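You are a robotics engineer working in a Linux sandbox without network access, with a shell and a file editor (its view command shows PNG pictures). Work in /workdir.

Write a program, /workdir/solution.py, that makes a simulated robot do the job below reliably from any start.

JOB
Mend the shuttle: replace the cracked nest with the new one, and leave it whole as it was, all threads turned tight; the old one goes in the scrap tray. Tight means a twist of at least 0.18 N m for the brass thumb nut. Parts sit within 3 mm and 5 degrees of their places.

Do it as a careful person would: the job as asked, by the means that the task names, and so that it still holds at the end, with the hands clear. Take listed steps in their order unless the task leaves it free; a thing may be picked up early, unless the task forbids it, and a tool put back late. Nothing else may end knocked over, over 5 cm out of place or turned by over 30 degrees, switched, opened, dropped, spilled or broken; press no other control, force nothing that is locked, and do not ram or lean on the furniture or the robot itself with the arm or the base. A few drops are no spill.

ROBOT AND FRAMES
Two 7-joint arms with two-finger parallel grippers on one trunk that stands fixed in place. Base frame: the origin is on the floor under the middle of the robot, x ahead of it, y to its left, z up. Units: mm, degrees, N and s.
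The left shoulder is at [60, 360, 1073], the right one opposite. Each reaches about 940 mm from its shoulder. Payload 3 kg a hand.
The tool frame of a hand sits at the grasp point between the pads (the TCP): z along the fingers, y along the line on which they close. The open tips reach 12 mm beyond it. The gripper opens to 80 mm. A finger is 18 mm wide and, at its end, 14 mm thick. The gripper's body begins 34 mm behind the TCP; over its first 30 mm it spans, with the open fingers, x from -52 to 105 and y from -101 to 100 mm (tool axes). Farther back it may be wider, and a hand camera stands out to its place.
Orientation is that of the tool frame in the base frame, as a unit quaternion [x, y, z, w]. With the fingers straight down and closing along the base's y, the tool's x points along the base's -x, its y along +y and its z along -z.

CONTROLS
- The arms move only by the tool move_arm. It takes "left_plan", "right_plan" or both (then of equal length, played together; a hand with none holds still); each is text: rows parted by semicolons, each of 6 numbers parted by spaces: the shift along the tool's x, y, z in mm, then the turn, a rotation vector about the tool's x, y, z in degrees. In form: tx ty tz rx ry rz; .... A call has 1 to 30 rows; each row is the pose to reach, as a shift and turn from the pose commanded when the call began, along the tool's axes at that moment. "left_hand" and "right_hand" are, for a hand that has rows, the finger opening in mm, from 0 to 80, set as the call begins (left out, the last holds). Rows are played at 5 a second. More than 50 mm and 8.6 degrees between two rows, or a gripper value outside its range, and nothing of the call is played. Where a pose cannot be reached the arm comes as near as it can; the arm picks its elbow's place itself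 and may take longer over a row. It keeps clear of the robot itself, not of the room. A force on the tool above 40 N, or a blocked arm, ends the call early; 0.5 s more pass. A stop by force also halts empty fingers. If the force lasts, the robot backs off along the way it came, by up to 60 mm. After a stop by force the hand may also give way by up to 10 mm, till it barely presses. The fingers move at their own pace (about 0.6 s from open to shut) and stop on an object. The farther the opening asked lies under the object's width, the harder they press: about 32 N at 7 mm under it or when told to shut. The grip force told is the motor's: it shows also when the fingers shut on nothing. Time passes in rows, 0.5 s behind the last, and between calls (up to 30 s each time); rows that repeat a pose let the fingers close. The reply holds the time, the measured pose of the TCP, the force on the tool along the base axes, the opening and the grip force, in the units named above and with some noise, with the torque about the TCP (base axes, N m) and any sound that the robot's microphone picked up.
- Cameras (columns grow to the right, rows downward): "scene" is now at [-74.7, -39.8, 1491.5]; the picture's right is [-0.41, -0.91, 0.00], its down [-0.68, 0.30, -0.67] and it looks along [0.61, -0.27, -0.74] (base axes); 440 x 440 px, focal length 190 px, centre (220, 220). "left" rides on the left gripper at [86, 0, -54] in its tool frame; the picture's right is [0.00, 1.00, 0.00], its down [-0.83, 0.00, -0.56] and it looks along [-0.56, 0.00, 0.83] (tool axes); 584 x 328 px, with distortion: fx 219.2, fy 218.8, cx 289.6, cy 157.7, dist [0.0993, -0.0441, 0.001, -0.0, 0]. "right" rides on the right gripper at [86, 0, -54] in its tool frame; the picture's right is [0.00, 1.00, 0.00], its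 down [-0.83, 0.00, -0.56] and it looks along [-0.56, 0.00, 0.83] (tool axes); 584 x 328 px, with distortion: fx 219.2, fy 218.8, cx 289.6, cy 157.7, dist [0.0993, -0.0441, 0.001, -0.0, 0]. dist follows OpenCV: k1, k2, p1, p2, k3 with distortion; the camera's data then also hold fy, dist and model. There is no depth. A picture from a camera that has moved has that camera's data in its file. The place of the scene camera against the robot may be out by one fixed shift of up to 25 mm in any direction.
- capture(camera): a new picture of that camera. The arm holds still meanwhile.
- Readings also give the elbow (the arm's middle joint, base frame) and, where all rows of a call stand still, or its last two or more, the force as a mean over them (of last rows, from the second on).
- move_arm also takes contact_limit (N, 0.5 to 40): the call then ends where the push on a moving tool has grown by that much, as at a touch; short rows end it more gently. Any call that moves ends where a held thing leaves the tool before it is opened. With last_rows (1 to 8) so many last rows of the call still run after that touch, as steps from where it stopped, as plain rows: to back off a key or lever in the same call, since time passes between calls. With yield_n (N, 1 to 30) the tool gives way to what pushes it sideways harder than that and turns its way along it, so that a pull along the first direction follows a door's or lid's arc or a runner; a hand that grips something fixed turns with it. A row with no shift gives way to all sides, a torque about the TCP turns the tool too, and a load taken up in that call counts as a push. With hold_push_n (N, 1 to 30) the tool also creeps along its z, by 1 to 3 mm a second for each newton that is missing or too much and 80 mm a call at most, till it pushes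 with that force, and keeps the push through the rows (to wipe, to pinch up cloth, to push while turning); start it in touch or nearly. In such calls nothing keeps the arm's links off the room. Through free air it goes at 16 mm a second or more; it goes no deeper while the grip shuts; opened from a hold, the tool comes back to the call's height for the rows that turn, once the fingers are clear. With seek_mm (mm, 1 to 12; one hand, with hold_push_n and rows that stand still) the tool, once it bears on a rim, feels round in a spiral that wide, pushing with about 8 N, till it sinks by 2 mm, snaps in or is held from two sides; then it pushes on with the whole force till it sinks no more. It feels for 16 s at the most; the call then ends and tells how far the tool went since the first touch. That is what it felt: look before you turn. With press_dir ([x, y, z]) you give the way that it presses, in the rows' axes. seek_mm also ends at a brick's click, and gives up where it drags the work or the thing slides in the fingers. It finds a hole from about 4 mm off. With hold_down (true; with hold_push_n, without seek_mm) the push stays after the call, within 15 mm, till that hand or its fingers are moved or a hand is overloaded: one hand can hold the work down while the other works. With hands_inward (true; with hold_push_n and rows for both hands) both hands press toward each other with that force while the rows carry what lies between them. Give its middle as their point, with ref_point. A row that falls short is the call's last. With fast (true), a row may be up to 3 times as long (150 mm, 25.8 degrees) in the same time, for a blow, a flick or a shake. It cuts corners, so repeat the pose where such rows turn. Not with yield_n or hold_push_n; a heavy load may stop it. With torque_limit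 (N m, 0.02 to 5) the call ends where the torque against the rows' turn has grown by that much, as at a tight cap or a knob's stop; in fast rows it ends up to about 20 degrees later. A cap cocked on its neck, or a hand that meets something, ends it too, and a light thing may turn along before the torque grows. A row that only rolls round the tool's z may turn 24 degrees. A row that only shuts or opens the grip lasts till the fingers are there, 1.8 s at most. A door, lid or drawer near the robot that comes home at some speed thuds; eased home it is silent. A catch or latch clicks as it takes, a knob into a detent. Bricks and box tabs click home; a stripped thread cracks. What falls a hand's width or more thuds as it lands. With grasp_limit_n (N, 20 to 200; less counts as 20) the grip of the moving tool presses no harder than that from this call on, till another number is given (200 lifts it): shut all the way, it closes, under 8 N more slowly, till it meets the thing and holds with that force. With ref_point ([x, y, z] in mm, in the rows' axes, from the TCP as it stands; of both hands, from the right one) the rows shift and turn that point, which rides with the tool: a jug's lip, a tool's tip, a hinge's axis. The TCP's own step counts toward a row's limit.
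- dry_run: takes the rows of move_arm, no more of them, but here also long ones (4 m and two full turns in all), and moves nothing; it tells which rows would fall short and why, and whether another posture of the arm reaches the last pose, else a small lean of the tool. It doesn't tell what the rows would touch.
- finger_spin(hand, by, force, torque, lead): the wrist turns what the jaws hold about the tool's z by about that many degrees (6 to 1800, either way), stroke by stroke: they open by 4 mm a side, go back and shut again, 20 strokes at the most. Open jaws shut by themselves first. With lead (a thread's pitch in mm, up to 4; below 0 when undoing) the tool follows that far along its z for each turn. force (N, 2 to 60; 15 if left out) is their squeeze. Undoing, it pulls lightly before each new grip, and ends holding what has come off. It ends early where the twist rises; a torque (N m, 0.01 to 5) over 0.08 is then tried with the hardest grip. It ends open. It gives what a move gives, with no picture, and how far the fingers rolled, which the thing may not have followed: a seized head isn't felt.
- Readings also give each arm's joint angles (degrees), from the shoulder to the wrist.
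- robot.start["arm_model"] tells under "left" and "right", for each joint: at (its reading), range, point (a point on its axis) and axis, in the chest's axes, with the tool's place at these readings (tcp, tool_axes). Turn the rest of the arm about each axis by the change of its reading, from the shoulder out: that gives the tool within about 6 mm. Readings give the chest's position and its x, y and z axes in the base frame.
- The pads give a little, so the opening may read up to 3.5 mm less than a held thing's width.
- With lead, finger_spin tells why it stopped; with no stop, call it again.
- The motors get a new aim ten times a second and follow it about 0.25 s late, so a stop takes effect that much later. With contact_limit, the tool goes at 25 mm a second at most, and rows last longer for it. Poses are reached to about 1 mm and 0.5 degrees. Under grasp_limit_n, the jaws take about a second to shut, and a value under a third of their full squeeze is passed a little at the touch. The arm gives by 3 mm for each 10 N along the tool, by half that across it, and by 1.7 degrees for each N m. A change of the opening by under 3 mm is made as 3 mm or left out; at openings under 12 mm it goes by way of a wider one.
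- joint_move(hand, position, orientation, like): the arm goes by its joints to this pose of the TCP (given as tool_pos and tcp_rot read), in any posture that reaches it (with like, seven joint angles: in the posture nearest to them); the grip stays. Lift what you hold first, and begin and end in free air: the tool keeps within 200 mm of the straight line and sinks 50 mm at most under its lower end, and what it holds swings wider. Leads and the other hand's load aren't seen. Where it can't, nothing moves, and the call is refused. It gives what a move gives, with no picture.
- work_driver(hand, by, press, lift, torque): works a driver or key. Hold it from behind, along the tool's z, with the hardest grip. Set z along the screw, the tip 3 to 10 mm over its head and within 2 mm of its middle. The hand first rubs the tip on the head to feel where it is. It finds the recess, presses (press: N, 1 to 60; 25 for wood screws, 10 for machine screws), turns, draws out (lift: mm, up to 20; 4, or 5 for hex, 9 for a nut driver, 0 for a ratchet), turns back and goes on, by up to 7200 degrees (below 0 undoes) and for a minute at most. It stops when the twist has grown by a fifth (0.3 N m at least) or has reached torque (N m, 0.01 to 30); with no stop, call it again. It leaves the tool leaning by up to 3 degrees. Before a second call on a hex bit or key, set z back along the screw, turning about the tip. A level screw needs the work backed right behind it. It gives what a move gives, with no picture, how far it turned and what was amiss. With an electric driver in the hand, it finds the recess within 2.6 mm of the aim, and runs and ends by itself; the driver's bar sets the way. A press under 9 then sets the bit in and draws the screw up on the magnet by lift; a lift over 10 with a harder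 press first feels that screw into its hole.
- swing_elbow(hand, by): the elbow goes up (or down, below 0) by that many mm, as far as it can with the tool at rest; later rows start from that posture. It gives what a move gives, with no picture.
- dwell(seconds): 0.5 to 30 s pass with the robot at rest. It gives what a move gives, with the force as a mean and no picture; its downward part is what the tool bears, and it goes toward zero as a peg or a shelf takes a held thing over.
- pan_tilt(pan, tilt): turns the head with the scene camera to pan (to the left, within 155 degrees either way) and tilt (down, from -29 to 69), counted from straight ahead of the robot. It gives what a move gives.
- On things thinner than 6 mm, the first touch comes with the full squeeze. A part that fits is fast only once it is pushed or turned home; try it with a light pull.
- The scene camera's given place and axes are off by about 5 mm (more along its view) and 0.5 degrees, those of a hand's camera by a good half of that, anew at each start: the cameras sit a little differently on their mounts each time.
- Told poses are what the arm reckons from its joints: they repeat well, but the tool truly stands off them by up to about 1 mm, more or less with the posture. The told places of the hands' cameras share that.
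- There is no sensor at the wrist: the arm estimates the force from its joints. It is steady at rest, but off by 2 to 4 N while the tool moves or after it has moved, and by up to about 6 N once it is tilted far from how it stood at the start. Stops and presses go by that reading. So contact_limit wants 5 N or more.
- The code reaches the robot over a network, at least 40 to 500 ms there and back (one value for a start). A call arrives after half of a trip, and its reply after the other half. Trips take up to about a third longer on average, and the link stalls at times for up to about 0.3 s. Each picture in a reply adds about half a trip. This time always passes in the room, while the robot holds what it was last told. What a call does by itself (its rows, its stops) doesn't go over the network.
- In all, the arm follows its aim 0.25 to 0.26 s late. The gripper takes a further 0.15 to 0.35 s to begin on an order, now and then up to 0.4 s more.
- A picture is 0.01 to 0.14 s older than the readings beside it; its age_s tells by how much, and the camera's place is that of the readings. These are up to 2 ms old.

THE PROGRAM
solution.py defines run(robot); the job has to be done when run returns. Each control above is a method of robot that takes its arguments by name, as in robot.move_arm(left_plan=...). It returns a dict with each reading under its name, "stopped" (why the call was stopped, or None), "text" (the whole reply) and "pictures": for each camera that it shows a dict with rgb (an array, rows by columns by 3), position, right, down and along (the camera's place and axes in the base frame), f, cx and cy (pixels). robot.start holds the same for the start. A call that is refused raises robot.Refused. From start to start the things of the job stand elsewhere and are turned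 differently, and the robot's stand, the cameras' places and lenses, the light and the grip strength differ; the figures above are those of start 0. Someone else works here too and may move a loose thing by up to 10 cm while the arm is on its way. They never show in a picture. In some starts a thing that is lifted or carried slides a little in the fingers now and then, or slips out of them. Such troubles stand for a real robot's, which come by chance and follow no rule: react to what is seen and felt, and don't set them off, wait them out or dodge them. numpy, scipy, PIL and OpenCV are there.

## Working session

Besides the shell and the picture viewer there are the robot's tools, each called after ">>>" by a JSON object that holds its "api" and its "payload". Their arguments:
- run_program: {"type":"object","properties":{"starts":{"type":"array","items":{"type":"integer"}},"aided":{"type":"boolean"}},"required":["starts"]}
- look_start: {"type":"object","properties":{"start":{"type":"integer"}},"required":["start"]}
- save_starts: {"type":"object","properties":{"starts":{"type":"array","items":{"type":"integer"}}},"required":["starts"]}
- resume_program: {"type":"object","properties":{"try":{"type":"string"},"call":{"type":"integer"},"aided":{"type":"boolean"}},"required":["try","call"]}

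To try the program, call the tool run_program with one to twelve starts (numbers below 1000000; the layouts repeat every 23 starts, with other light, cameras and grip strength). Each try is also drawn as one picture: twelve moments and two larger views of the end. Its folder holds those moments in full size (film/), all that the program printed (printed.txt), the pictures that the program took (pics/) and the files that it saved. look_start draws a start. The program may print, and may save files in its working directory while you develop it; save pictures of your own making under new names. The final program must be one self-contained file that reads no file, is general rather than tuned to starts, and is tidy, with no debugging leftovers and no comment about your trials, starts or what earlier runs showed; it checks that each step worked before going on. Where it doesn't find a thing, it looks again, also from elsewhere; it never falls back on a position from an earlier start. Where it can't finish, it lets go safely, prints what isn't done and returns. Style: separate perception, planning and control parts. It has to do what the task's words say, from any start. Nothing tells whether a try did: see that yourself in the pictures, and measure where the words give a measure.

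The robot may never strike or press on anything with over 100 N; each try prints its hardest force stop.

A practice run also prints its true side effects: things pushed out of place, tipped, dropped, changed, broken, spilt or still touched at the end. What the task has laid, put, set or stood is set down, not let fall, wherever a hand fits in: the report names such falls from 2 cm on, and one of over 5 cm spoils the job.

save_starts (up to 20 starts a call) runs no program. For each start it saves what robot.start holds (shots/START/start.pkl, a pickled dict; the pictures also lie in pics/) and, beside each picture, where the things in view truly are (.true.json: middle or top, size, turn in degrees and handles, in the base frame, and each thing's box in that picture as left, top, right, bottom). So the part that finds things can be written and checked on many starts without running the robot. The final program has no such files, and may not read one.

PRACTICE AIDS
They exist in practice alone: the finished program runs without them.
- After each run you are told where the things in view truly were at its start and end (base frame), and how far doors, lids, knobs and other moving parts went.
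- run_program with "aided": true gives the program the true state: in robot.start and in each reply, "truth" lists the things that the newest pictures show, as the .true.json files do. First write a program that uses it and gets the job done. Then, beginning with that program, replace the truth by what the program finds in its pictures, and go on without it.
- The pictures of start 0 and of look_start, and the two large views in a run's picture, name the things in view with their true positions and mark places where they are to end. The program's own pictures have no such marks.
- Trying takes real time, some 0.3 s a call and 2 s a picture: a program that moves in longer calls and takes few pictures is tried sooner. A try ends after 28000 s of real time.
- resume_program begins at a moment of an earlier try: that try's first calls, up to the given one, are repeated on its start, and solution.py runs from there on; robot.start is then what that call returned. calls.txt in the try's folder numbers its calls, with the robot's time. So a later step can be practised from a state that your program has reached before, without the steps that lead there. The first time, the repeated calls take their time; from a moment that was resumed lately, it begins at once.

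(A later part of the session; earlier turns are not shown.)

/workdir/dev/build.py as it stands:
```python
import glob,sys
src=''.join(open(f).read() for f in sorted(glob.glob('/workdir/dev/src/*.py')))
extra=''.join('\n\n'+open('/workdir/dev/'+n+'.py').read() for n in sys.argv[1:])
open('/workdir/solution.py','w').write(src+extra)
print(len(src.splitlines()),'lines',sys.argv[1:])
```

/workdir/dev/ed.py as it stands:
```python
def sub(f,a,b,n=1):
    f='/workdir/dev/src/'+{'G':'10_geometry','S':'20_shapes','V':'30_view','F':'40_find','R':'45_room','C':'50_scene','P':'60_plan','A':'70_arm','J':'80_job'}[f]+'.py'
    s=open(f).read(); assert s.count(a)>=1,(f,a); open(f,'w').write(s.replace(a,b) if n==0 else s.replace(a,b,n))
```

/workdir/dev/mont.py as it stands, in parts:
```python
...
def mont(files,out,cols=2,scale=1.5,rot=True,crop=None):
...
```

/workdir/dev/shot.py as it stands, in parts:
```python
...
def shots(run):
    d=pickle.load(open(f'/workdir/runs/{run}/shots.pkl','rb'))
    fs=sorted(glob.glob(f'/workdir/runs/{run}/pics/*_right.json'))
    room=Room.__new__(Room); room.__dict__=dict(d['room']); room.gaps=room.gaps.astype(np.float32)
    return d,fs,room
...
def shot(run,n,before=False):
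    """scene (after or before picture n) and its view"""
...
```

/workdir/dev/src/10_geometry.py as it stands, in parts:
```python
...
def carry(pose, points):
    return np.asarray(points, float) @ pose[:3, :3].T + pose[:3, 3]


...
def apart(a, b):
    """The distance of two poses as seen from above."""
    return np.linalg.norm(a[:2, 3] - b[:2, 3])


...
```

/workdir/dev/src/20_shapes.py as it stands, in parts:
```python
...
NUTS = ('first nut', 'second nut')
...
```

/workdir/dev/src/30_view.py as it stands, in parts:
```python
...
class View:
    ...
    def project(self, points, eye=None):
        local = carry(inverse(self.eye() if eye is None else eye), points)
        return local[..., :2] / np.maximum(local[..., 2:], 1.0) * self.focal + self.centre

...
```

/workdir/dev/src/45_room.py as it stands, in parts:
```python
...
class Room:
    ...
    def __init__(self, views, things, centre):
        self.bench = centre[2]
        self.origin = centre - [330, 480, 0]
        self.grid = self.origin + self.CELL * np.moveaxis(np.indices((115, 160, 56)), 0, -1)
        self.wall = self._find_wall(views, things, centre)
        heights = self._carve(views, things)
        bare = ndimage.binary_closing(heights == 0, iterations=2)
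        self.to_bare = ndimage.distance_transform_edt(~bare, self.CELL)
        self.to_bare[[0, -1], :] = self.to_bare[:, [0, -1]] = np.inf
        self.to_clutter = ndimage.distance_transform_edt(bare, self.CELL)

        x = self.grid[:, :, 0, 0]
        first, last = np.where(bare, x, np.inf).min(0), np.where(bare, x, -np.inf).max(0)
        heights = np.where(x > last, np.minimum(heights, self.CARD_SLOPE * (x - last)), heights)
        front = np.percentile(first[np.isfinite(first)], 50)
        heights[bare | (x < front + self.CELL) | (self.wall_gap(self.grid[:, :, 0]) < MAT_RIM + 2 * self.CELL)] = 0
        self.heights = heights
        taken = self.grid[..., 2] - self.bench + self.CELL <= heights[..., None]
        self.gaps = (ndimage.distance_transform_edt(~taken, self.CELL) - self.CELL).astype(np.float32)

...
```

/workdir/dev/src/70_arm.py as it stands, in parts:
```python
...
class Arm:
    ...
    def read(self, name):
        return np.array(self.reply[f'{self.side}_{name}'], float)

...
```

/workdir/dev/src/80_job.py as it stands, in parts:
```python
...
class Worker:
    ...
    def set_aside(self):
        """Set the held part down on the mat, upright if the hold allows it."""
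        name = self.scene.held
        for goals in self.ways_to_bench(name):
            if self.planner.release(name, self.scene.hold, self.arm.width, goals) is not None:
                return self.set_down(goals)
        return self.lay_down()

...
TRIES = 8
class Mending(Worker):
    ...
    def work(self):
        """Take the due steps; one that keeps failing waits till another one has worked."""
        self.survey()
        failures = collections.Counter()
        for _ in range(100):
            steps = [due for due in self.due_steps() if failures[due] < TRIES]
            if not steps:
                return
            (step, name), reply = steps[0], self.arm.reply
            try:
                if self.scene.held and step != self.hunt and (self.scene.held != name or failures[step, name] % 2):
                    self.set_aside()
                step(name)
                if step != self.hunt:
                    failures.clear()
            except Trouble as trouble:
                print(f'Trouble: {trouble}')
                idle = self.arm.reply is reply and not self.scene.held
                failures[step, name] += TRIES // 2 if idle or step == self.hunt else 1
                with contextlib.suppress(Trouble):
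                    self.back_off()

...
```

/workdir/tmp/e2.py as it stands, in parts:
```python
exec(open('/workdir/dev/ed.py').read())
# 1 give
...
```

View /workdir/tmp/m0.png

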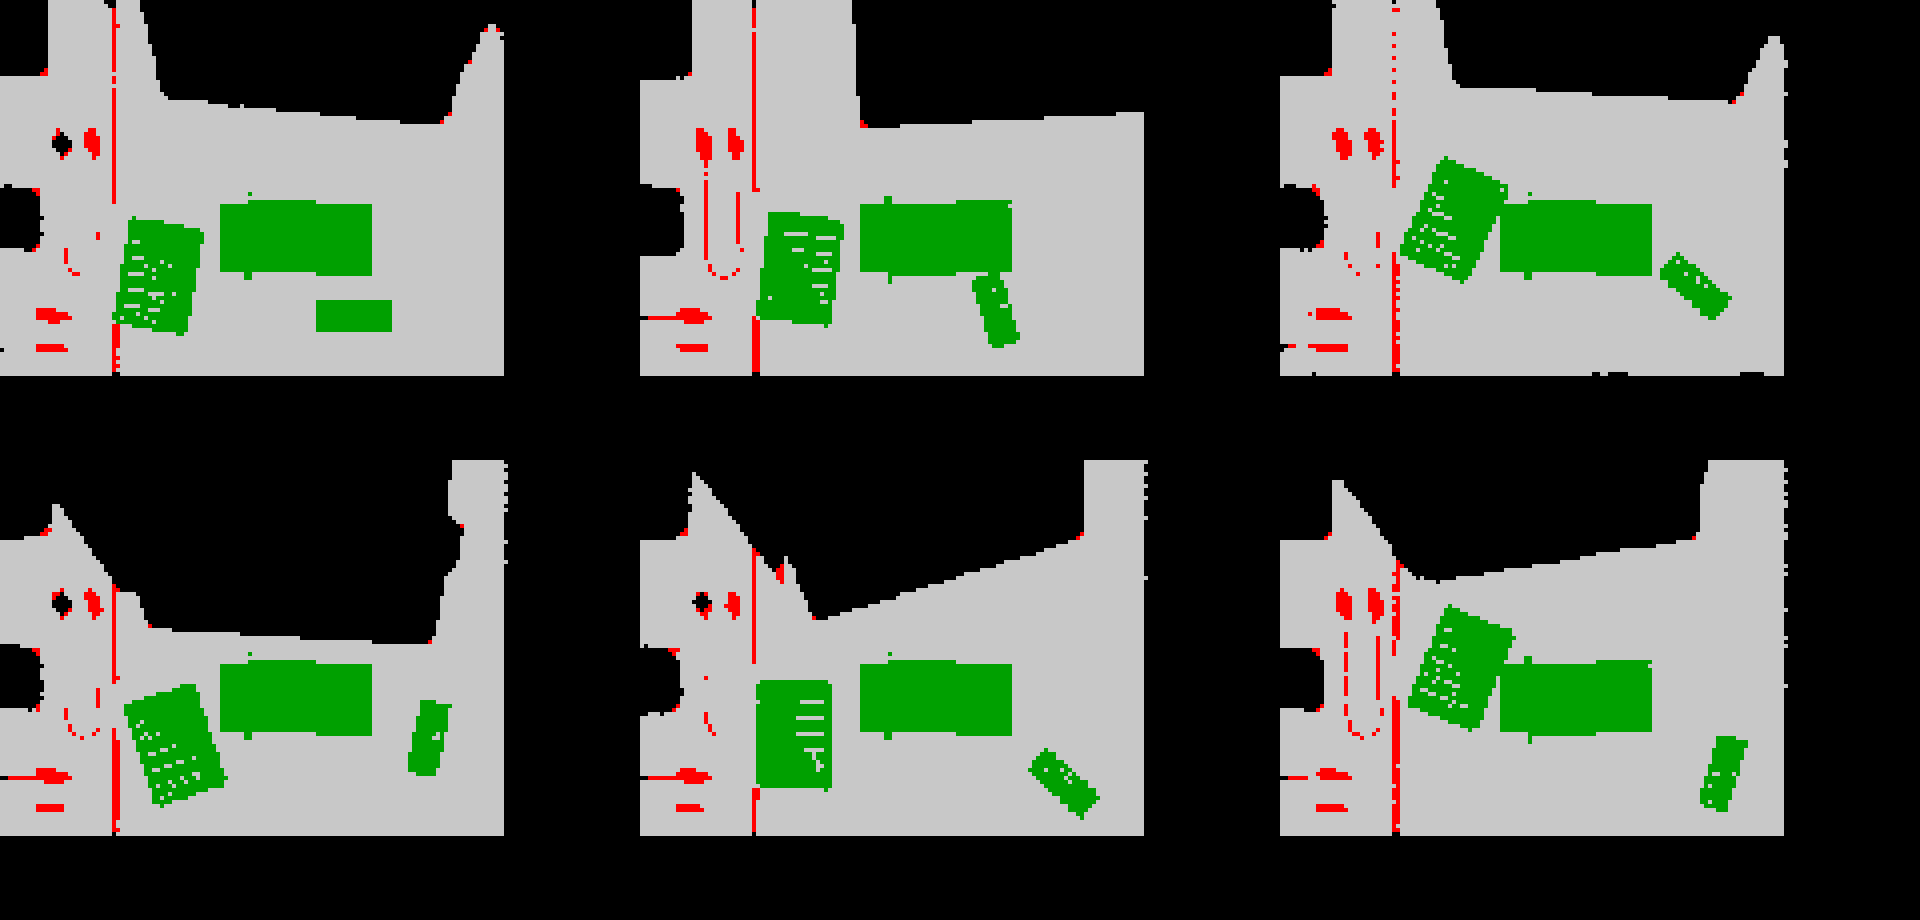

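```bash
cd /workdir && python - <<'EOF'
exec(open('/workdir/dev/ed.py').read())
sub('R', "ndimage.distance_transform_edt(bare, self.CELL)\n", "ndimage.distance_transform_edt(bare & (heights == 0), self.CELL)\n")
sub('J', """                if self.scene.held and step != self.hunt and (self.scene.held != name or failures[step, name] % 2):
                    self.set_aside()
""", """                regrip = failures[step, name] in range(2, TRIES, 2)
                if self.scene.held and step != self.hunt and (self.scene.held != name or regrip):
                    self.set_aside()
""")
EOF
cat > tmp/t33.py <<'EOF'
exec(open('/workdir/dev/shot.py').read())
ims=[]
for run in ['031_start0','031_start5','031_start16','031_start19']:
    d,fs,room=shots(run)
    for name in ('old nest','new nest'):
        c=[s for s in d['shots'][1:] if name in s['parts'] and not s['held'] and apart(s['tool'],s['parts'][name])<15 and 45<s['tool'][2,3]-s['parts'][name][2,3]<70 and not (set(NUTS)&s['mounted'])]
        s=c[0]; sc,v=shot(run,s['n']); P=s['parts'][name]
        # top view of the nest's upper face
        xs,ys=np.meshgrid(np.arange(-60,60,.2),np.arange(-28,28,.2))
        px=v.project(carry(P,np.dstack([xs,ys,np.full(xs.shape,11.8)]))).astype(np.float32)
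        im=cv2.remap(v.rgb,px,None,cv2.INTER_CUBIC).clip(0,255)
        ims.append((255*(im[:,:,::-1]/255)**.75).astype(np.uint8))
mont(ims,'tmp/m0.png',cols=2,scale=1,rot=False)
EOF
python tmp/t33.py
```

```text
(no output)
```

View /workdir/tmp/m0.png

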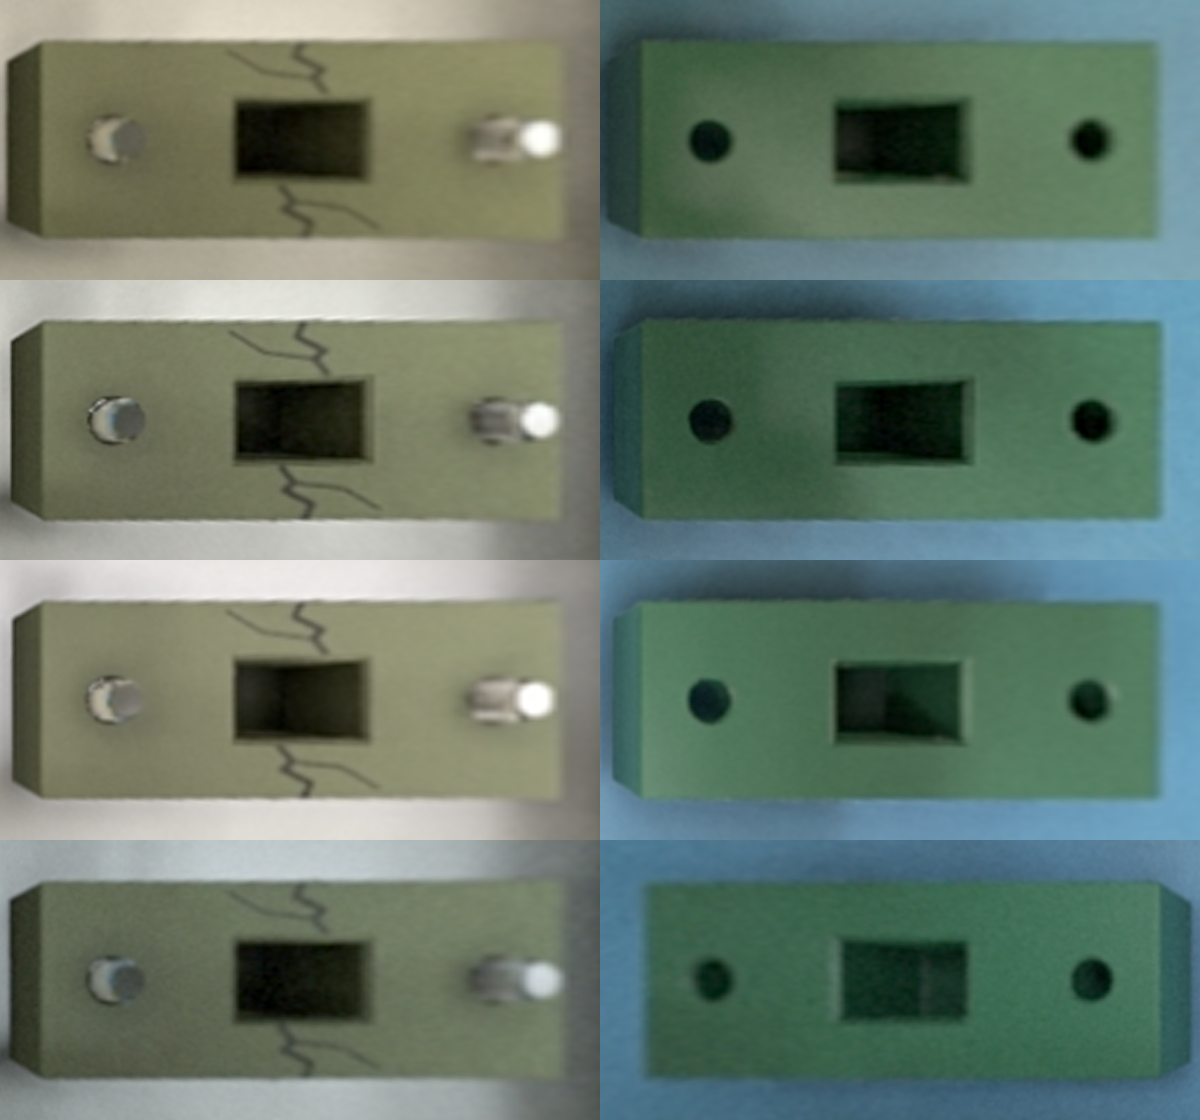

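```bash
cd /workdir && python dev/build.py debug
```

```text
1976 lines ['debug']
```

>>> {"api": "run_program", "payload": {"starts": [100,101,102,103,104,105,106,107,108,109,110,111], "aided": true}}

```text
start 100: the program ran to its end; ended at 601 s after 305 calls; force stops 0; side effects: none; picture: runs/032_start100/film.png
truly, at the start (base frame, mm): new nest middle [661.0, -398.0, 732.0], turned -57.0 degrees; brass thumb nut middle [770.0, -207.0, 765.0], turned -90.0 degrees; brass thumb nut middle [770.0, -283.0, 765.0], turned -90.0 degrees; cracked nest middle [770.0, -245.0, 744.0], turned -90.0 degrees; scrap tray top [701.0, -5.0, 724.0], turned -86.0 degrees; white plug middle [605.0, 142.0, 726.0], turned 180.0 degrees; white plug middle [651.0, 142.0, 726.0], turned -180.0 degrees; scrap tray middle [701.0, -5.0, 740.0], turned -86.0 degrees
truly, at the end (base frame, mm): new nest middle [770.0, -245.0, 744.0], turned 90.0 degrees; brass thumb nut middle [770.0, -207.0, 765.0], turned 134.0 degrees; brass thumb nut middle [770.0, -283.0, 765.0], turned 37.0 degrees; cracked nest middle [700.0, -5.0, 736.0], turned -176.0 degrees; scrap tray top [701.0, -5.0, 724.0], turned -86.0 degrees; scrap tray middle [701.0, -5.0, 740.0], turned -86.0 degrees; white test lead middle [628.0, 259.0, 722.0]; white plug middle [605.0, 142.0, 726.0], turned 180.0 degrees; power lever middle [772.0, 257.0, 811.0], turned to -22.0 degrees (shut -22.0, open 22.0); white plug middle [651.0, 142.0, 726.0], turned -180.0 degrees; green test lead middle [791.0, 106.0, 722.0]
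truly, parts that move: power lever turns from -22 (shut) to 22 (open) degrees: -22 at the start, -22 to -22 on the way, -22 at the end
414s #215 Trouble: the second nut slipped out of the fingers
601s #305 The shuttle is mended.

start 101: the program ran to its end; ended at 558 s after 300 calls; force stops 0; side effects: none; picture: runs/032_start101/film.png
truly, at the start (base frame, mm): new nest middle [694.0, -470.0, 732.0], turned 29.0 degrees; brass thumb nut middle [770.0, -207.0, 765.0], turned -90.0 degrees; brass thumb nut middle [770.0, -283.0, 765.0], turned -90.0 degrees; cracked nest middle [770.0, -245.0, 744.0], turned -90.0 degrees; scrap tray top [703.0, -32.0, 724.0], turned -70.0 degrees; power lever middle [772.0, 257.0, 811.0], turned to -22.0 degrees (shut -22.0, open 22.0); scrap tray middle [703.0, -32.0, 740.0], turned -70.0 degrees; white plug middle [651.0, 142.0, 726.0], turned -180.0 degrees; white plug middle [605.0, 142.0, 726.0], turned 180.0 degrees; green test lead middle [791.0, 106.0, 722.0]; white test lead middle [628.0, 259.0, 722.0]; green plug middle [908.0, 83.0, 726.0], turned -90.0 degrees; green plug middle [908.0, 129.0, 726.0], turned -90.0 degrees
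truly, at the end (base frame, mm): new nest middle [770.0, -245.0, 744.0], turned 90.0 degrees; brass thumb nut middle [770.0, -207.0, 765.0], turned 22.0 degrees; brass thumb nut middle [770.0, -283.0, 765.0], turned 50.0 degrees; cracked nest middle [715.0, -26.0, 736.0], turned -160.0 degrees; scrap tray top [703.0, -32.0, 724.0], turned -70.0 degrees; scrap tray middle [703.0, -32.0, 740.0], turned -70.0 degrees; white test lead middle [628.0, 259.0, 722.0]; power lever middle [772.0, 257.0, 811.0], turned to -22.0 degrees (shut -22.0, open 22.0); white plug middle [605.0, 142.0, 726.0], turned 180.0 degrees; white plug middle [651.0, 142.0, 726.0], turned -180.0 degrees; green test lead middle [791.0, 106.0, 722.0]; leaflet middle [1022.0, -214.0, 853.0], turned -79.0 degrees
truly, parts that move: power lever turns from -22 (shut) to 22 (open) degrees: -22 at the start, -22 to -22 on the way, -22 at the end
558s #300 The shuttle is mended.

start 102: the program ran to its end; ended at 590 s after 266 calls; force stops 0; side effects: none; picture: runs/032_start102/film.png
truly, at the start (base frame, mm): new nest middle [657.0, -432.0, 732.0], turned -16.0 degrees; brass thumb nut middle [770.0, -207.0, 765.0], turned -90.0 degrees; brass thumb nut middle [770.0, -283.0, 765.0], turned -90.0 degrees; cracked nest middle [770.0, -245.0, 744.0], turned -90.0 degrees; scrap tray top [813.0, -40.0, 724.0], turned -112.0 degrees; power lever middle [772.0, 257.0, 811.0], turned to -22.0 degrees (shut -22.0, open 22.0); white plug middle [651.0, 142.0, 726.0], turned -180.0 degrees; white plug middle [605.0, 142.0, 726.0], turned 180.0 degrees; green test lead middle [791.0, 106.0, 722.0]; white test lead middle [628.0, 259.0, 722.0]; scrap tray middle [813.0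, -40.0, 740.0], turned -112.0 degrees; green plug middle [908.0, 129.0, 726.0], turned -90.0 degrees; green plug middle [908.0, 83.0, 726.0], turned -90.0 degrees
truly, at the end (base frame, mm): new nest middle [770.0, -245.0, 744.0], turned 90.0 degrees; brass thumb nut middle [770.0, -207.0, 765.0], turned 86.0 degrees; brass thumb nut middle [770.0, -283.0, 765.0], turned 24.0 degrees; cracked nest middle [813.0, -40.0, 736.0], turned -22.0 degrees; scrap tray top [813.0, -40.0, 724.0], turned -112.0 degrees; scrap tray middle [813.0, -40.0, 740.0], turned -112.0 degrees; white test lead middle [628.0, 259.0, 722.0]; white plug middle [605.0, 142.0, 726.0], turned 180.0 degrees; power lever middle [772.0, 257.0, 811.0], turned to -22.0 degrees (shut -22.0, open 22.0); white plug middle [651.0, 142.0, 726.0], turned -180.0 degrees; green test lead middle [791.0, 106.0, 722.0]
truly, parts that move: power lever turns from -22 (shut) to 22 (open) degrees: -22 at the start, -22 to -22 on the way, -22 at the end
590s #266 The shuttle is mended.

start 103: the program ran to its end; ended at 666 s after 336 calls; force stops 0; side effects: none; picture: runs/032_start103/film.png
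truly, at the start (base frame, mm): new nest middle [696.0, -390.0, 732.0], turned 49.0 degrees; brass thumb nut middle [770.0, -207.0, 765.0], turned -90.0 degrees; brass thumb nut middle [770.0, -283.0, 765.0], turned -90.0 degrees; cracked nest middle [770.0, -245.0, 744.0], turned -90.0 degrees; scrap tray top [796.0, -29.0, 724.0], turned -115.0 degrees; white plug middle [605.0, 142.0, 726.0], turned 180.0 degrees; white plug middle [651.0, 142.0, 726.0], turned -180.0 degrees
truly, at the end (base frame, mm): new nest middle [770.0, -245.0, 744.0], turned 91.0 degrees; brass thumb nut middle [770.0, -207.0, 765.0], turned 112.0 degrees; brass thumb nut middle [770.0, -283.0, 765.0], turned 32.0 degrees; cracked nest middle [796.0, -30.0, 736.0], turned -25.0 degrees; scrap tray top [796.0, -29.0, 724.0], turned -115.0 degrees; scrap tray middle [796.0, -29.0, 740.0], turned -115.0 degrees; white test lead middle [628.0, 259.0, 722.0]; power lever middle [772.0, 257.0, 811.0], turned to -22.0 degrees (shut -22.0, open 22.0); white plug middle [605.0, 142.0, 726.0], turned 180.0 degrees; white plug middle [651.0, 142.0, 726.0], turned -180.0 degrees; green test lead middle [791.0, 106.0, 722.0]
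truly, parts that move: power lever turns from -22 (shut) to 22 (open) degrees: -22 at the start, -22 to -22 on the way, -22 at the end
106s #52 Trouble: the first nut slipped out of the fingers
233s #116 Trouble: the old nest slipped out of the fingers
340s #168 Trouble: the first nut slipped out of the fingers
666s #336 The shuttle is mended.

start 104: the program ran to its end; ended at 807 s after 359 calls; force stops 0; side effects: none; picture: runs/032_start104/film.png
truly, at the start (base frame, mm): new nest middle [684.0, -404.0, 732.0], turned 154.0 degrees; brass thumb nut middle [770.0, -207.0, 765.0], turned -90.0 degrees; brass thumb nut middle [770.0, -283.0, 765.0], turned -90.0 degrees; cracked nest middle [770.0, -245.0, 744.0], turned -90.0 degrees; scrap tray top [845.0, -47.0, 724.0], turned -101.0 degrees; white plug middle [605.0, 142.0, 726.0], turned 180.0 degrees; white plug middle [651.0, 142.0, 726.0], turned -180.0 degrees; white test lead middle [628.0, 259.0, 722.0]; power lever middle [772.0, 257.0, 811.0], turned to -22.0 degrees (shut -22.0, open 22.0); green test lead middle [791.0, 106.0, 722.0]; scrap tray middle [845.0, -47.0, 740.0], turned -101.0 degrees
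truly, at the end (base frame, mm): new nest middle [770.0, -245.0, 744.0], turned -89.0 degrees; brass thumb nut middle [770.0, -207.0, 765.0], turned 38.0 degrees; brass thumb nut middle [770.0, -283.0, 765.0], turned 39.0 degrees; cracked nest middle [846.0, -47.0, 736.0], turned 169.0 degrees; scrap tray top [845.0, -47.0, 724.0], turned -101.0 degrees; scrap tray middle [845.0, -47.0, 740.0], turned -101.0 degrees; white test lead middle [628.0, 259.0, 722.0]; white plug middle [605.0, 142.0, 726.0], turned 180.0 degrees; power lever middle [772.0, 257.0, 811.0], turned to -22.0 degrees (shut -22.0, open 22.0); white plug middle [651.0, 142.0, 726.0], turned -180.0 degrees; green test lead middle [791.0, 106.0, 722.0]
truly, parts that move: power lever turns from -22 (shut) to 22 (open) degrees: -22 at the start, -22 to -22 on the way, -22 at the end
258s #117 Trouble: the old nest slipped out of the fingers
339s #153 Trouble: the new nest slipped out of the fingers
409s #171 Trouble: stopped in row 15 (right hand): the arm was blocked (forearm on something outside); the commanded pose is now the measured one
491s #205 Trouble: the new nest slipped out of the fingers
807s #359 The shuttle is mended.

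start 105: the program ran to its end; ended at 558 s after 274 calls; force stops 0; side effects: none; picture: runs/032_start105/film.png
truly, at the start (base frame, mm): new nest middle [691.0, -343.0, 732.0], turned 171.0 degrees; brass thumb nut middle [770.0, -207.0, 765.0], turned -90.0 degrees; brass thumb nut middle [770.0, -283.0, 765.0], turned -90.0 degrees; cracked nest middle [770.0, -245.0, 744.0], turned -90.0 degrees; scrap tray top [655.0, -38.0, 724.0], turned -86.0 degrees; white plug middle [605.0, 142.0, 726.0], turned 180.0 degrees; white plug middle [651.0, 142.0, 726.0], turned -180.0 degrees; scrap tray middle [655.0, -38.0, 740.0], turned -86.0 degrees
truly, at the end (base frame, mm): new nest middle [770.0, -245.0, 744.0], turned -90.0 degrees; brass thumb nut middle [770.0, -207.0, 765.0], turned 78.0 degrees; brass thumb nut middle [770.0, -283.0, 765.0], turned 77.0 degrees; cracked nest middle [653.0, -38.0, 736.0], turned -176.0 degrees; scrap tray top [655.0, -38.0, 724.0], turned -86.0 degrees; scrap tray middle [655.0, -38.0, 740.0], turned -86.0 degrees; white test lead middle [628.0, 259.0, 722.0]; white plug middle [605.0, 142.0, 726.0], turned 180.0 degrees; power lever middle [772.0, 257.0, 811.0], turned to -22.0 degrees (shut -22.0, open 22.0); white plug middle [651.0, 142.0, 726.0], turned -180.0 degrees; green test lead middle [791.0, 106.0, 722.0]
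truly, parts that move: power lever turns from -22 (shut) to 22 (open) degrees: -22 at the start, -22 to -22 on the way, -22 at the end
558s #274 The shuttle is mended.

start 106: the program ran to its end; ended at 600 s after 269 calls; force stops 0; side effects: none; picture: runs/032_start106/film.png
truly, at the start (base frame, mm): new nest middle [644.0, -236.0, 732.0], turned 57.0 degrees; brass thumb nut middle [770.0, -207.0, 765.0], turned -90.0 degrees; brass thumb nut middle [770.0, -283.0, 765.0], turned -90.0 degrees; cracked nest middle [770.0, -245.0, 744.0], turned -90.0 degrees; scrap tray top [783.0, -3.0, 724.0], turned -84.0 degrees; white plug middle [605.0, 142.0, 726.0], turned 180.0 degrees; white plug middle [651.0, 142.0, 726.0], turned -180.0 degrees; white test lead middle [628.0, 259.0, 722.0]; power lever middle [772.0, 257.0, 811.0], turned to -22.0 degrees (shut -22.0, open 22.0); scrap tray middle [783.0, -3.0, 740.0], turned -84.0 degrees; green test lead middle [791.0, 106.0, 722.0]
truly, at the end (base frame, mm): new nest middle [770.0, -245.0, 744.0], turned 90.0 degrees; brass thumb nut middle [770.0, -207.0, 765.0], turned 16.0 degrees; brass thumb nut middle [770.0, -283.0, 765.0], turned 34.0 degrees; cracked nest middle [771.0, -4.0, 736.0], turned 7.0 degrees; scrap tray top [783.0, -3.0, 724.0], turned -84.0 degrees; scrap tray middle [783.0, -3.0, 740.0], turned -84.0 degrees; white test lead middle [628.0, 259.0, 722.0]; white plug middle [605.0, 142.0, 726.0], turned 180.0 degrees; power lever middle [772.0, 257.0, 811.0], turned to -22.0 degrees (shut -22.0, open 22.0); white plug middle [651.0, 142.0, 726.0], turned -180.0 degrees; green test lead middle [791.0, 106.0, 722.0]
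truly, parts that move: power lever turns from -22 (shut) to 22 (open) degrees: -22 at the start, -22 to -22 on the way, -22 at the end
255s #109 Trouble: the new nest is not where it was
600s #269 The shuttle is mended.

start 107: the program ran to its end; ended at 599 s after 271 calls; force stops 0; side effects: none; picture: runs/032_start107/film.png
truly, at the start (base frame, mm): new nest middle [878.0, -218.0, 732.0], turned 40.0 degrees; brass thumb nut middle [770.0, -207.0, 765.0], turned -90.0 degrees; brass thumb nut middle [770.0, -283.0, 765.0], turned -90.0 degrees; cracked nest middle [770.0, -245.0, 744.0], turned -90.0 degrees; scrap tray top [732.0, -29.0, 724.0], turned -52.0 degrees; power lever middle [772.0, 257.0, 811.0], turned to -22.0 degrees (shut -22.0, open 22.0); white plug middle [651.0, 142.0, 726.0], turned -180.0 degrees; white plug middle [605.0, 142.0, 726.0], turned 180.0 degrees; green test lead middle [791.0, 106.0, 722.0]; scrap tray middle [732.0, -29.0, 740.0], turned -52.0 degrees; white test lead middle [628.0, 259.0, 722.0]; green plug middle [908.0, 129.0, 726.0], turned -90.0 degrees; green plug middle [908.0, 83.0, 726.0], turned -90.0 degrees
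truly, at the end (base frame, mm): new nest middle [770.0, -245.0, 744.0], turned 90.0 degrees; brass thumb nut middle [770.0, -207.0, 765.0], turned 85.0 degrees; brass thumb nut middle [770.0, -283.0, 765.0], turned 21.0 degrees; cracked nest middle [731.0, -29.0, 736.0], turned -142.0 degrees; scrap tray top [732.0, -29.0, 724.0], turned -52.0 degrees; scrap tray middle [732.0, -29.0, 740.0], turned -52.0 degrees; white test lead middle [628.0, 259.0, 722.0]; white plug middle [605.0, 142.0, 726.0], turned 180.0 degrees; power lever middle [772.0, 257.0, 811.0], turned to -22.0 degrees (shut -22.0, open 22.0); white plug middle [651.0, 142.0, 726.0], turned -180.0 degrees; green test lead middle [791.0, 106.0, 722.0]
truly, parts that move: power lever turns from -22 (shut) to 22 (open) degrees: -22 at the start, -22 to -22 on the way, -22 at the end
310s #138 Trouble: the new nest does not go down over the studs
598s #271 The shuttle is mended.

start 108: the program ran to its end; ended at 521 s after 275 calls; force stops 0; side effects: none; picture: runs/032_start108/film.png
truly, at the start (base frame, mm): new nest middle [709.0, -411.0, 732.0], turned 169.0 degrees; brass thumb nut middle [770.0, -207.0, 765.0], turned -90.0 degrees; brass thumb nut middle [770.0, -283.0, 765.0], turned -90.0 degrees; cracked nest middle [770.0, -245.0, 744.0], turned -90.0 degrees; scrap tray top [700.0, -30.0, 724.0], turned -71.0 degrees; white plug middle [605.0, 142.0, 726.0], turned 180.0 degrees; scrap tray middle [700.0, -30.0, 740.0], turned -71.0 degrees; white plug middle [651.0, 142.0, 726.0], turned -180.0 degrees; power lever middle [772.0, 257.0, 811.0], turned to -22.0 degrees (shut -22.0, open 22.0); green test lead middle [791.0, 106.0, 722.0]; white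 test lead middle [628.0, 259.0, 722.0]; green plug middle [908.0, 83.0, 726.0], turned -90.0 degrees; green plug middle [908.0, 129.0, 726.0], turned -90.0 degrees
truly, at the end (base frame, mm): new nest middle [770.0, -245.0, 744.0], turned -90.0 degrees; brass thumb nut middle [770.0, -207.0, 765.0], turned 31.0 degrees; brass thumb nut middle [770.0, -283.0, 765.0], turned 40.0 degrees; cracked nest middle [700.0, -30.0, 736.0], turned -161.0 degrees; scrap tray top [700.0, -30.0, 724.0], turned -71.0 degrees; scrap tray middle [700.0, -30.0, 740.0], turned -71.0 degrees; white test lead middle [628.0, 259.0, 722.0]; leaflet middle [954.0, -210.0, 853.0], turned -93.0 degrees; white plug middle [605.0, 142.0, 726.0], turned 180.0 degrees; power lever middle [772.0, 257.0, 811.0], turned to -22.0 degrees (shut -22.0, open 22.0); white plug middle [651.0, 142.0, 726.0], turned -180.0 degrees; green test lead middle [791.0, 106.0, 722.0]
truly, parts that move: power lever turns from -22 (shut) to 22 (open) degrees: -22 at the start, -22 to -22 on the way, -22 at the end
521s #275 The shuttle is mended.

start 109: the program ran to its end; ended at 806 s after 395 calls; force stops 0; side effects: none; picture: runs/032_start109/film.png
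truly, at the start (base frame, mm): new nest middle [900.0, -343.0, 732.0], turned -128.0 degrees; brass thumb nut middle [770.0, -207.0, 765.0], turned -90.0 degrees; brass thumb nut middle [770.0, -283.0, 765.0], turned -90.0 degrees; cracked nest middle [770.0, -245.0, 744.0], turned -90.0 degrees; scrap tray top [678.0, -37.0, 724.0], turned -69.0 degrees; white plug middle [605.0, 142.0, 726.0], turned 180.0 degrees; white plug middle [651.0, 142.0, 726.0], turned -180.0 degrees; scrap tray middle [678.0, -37.0, 740.0], turned -69.0 degrees; white test lead middle [628.0, 259.0, 722.0]; green test lead middle [791.0, 106.0, 722.0]
truly, at the end (base frame, mm): new nest middle [770.0, -245.0, 744.0], turned -90.0 degrees; brass thumb nut middle [770.0, -207.0, 765.0], turned -133.0 degrees; brass thumb nut middle [701.0, -182.0, 729.0], turned -172.0 degrees; cracked nest middle [677.0, -37.0, 736.0], turned -159.0 degrees; scrap tray top [678.0, -37.0, 724.0], turned -69.0 degrees; scrap tray middle [678.0, -37.0, 740.0], turned -69.0 degrees; white test lead middle [628.0, 259.0, 722.0]; white plug middle [605.0, 142.0, 726.0], turned 180.0 degrees; power lever middle [772.0, 257.0, 811.0], turned to -22.0 degrees (shut -22.0, open 22.0); white plug middle [651.0, 142.0, 726.0], turned -180.0 degrees; green test lead middle [791.0, 106.0, 722.0]
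truly, parts that move: power lever turns from -22 (shut) to 22 (open) degrees: -22 at the start, -22 to -22 on the way, -22 at the end
317s #164 Trouble: the first nut slipped out of the fingers
476s #254 Trouble: the first nut cannot be taken the right way
540s #292 Trouble: the first nut slipped out of the fingers
559s #303 Trouble: there seems to be no room to grasp the first nut
589s #311 Trouble: there seems to be no room to grasp the first nut
739s #378 Trouble: there seems to be no room to grasp the first nut
768s #386 Trouble: there seems to be no room to grasp the first nut
806s #395 Not done: the first nut is not tight on the new nest

start 110: the program ran to its end; ended at 573 s after 262 calls; force stops 1, the hardest at 40 N; side effects: none; picture: runs/032_start110/film.png
truly, at the start (base frame, mm): new nest middle [658.0, -394.0, 732.0], turned 20.0 degrees; brass thumb nut middle [770.0, -257.0, 765.0], turned -90.0 degrees; brass thumb nut middle [770.0, -333.0, 765.0], turned -90.0 degrees; cracked nest middle [770.0, -295.0, 744.0], turned -90.0 degrees; scrap tray top [712.0, -42.0, 724.0], turned -94.0 degrees; white plug middle [605.0, 92.0, 726.0], turned 180.0 degrees; white plug middle [651.0, 92.0, 726.0], turned -180.0 degrees; white test lead middle [628.0, 209.0, 722.0]
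truly, at the end (base frame, mm): new nest middle [770.0, -295.0, 744.0], turned 90.0 degrees; brass thumb nut middle [770.0, -257.0, 765.0], turned 78.0 degrees; brass thumb nut middle [770.0, -333.0, 765.0], turned 66.0 degrees; cracked nest middle [710.0, -41.0, 736.0], turned 176.0 degrees; scrap tray top [712.0, -42.0, 724.0], turned -94.0 degrees; scrap tray middle [712.0, -42.0, 740.0], turned -94.0 degrees; white test lead middle [628.0, 209.0, 722.0]; white plug middle [651.0, 92.0, 726.0], turned -180.0 degrees; white plug middle [605.0, 92.0, 726.0], turned 180.0 degrees; power lever middle [772.0, 207.0, 811.0], turned to -22.0 degrees (shut -22.0, open 22.0); green test lead middle [791.0, 56.0, 722.0]; leaflet middle [979.0, -267.0, 853.0], turned -98.0 degrees; green plug middle [908.0, 33.0, 726.0], turned -90.0 degrees
truly, parts that move: power lever turns from -22 (shut) to 22 (open) degrees: -22 at the start, -22 to -22 on the way, -22 at the end
573s #262 The shuttle is mended.

start 111: the program ran to its end; ended at 513 s after 265 calls; force stops 0; side effects: none; picture: runs/032_start111/film.png
truly, at the start (base frame, mm): new nest middle [653.0, -299.0, 732.0], turned -91.0 degrees; brass thumb nut middle [770.0, -207.0, 765.0], turned -90.0 degrees; brass thumb nut middle [770.0, -283.0, 765.0], turned -90.0 degrees; cracked nest middle [770.0, -245.0, 744.0], turned -90.0 degrees; scrap tray top [713.0, -6.0, 724.0], turned -100.0 degrees; white plug middle [605.0, 142.0, 726.0], turned 180.0 degrees; white plug middle [651.0, 142.0, 726.0], turned -180.0 degrees
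truly, at the end (base frame, mm): new nest middle [770.0, -245.0, 744.0], turned 90.0 degrees; brass thumb nut middle [770.0, -207.0, 765.0], turned 84.0 degrees; brass thumb nut middle [770.0, -283.0, 765.0], turned 11.0 degrees; cracked nest middle [712.0, -6.0, 736.0], turned 170.0 degrees; scrap tray top [713.0, -6.0, 724.0], turned -100.0 degrees; scrap tray middle [713.0, -6.0, 740.0], turned -100.0 degrees; white test lead middle [628.0, 259.0, 722.0]; white plug middle [605.0, 142.0, 726.0], turned 180.0 degrees; power lever middle [772.0, 257.0, 811.0], turned to -22.0 degrees (shut -22.0, open 22.0); white plug middle [651.0, 142.0, 726.0], turned -180.0 degrees; green test lead middle [791.0, 106.0, 722.0]
truly, parts that move: power lever turns from -22 (shut) to 22 (open) degrees: -22 at the start, -22 to -22 on the way, -22 at the end
513s #265 The shuttle is mended.
```

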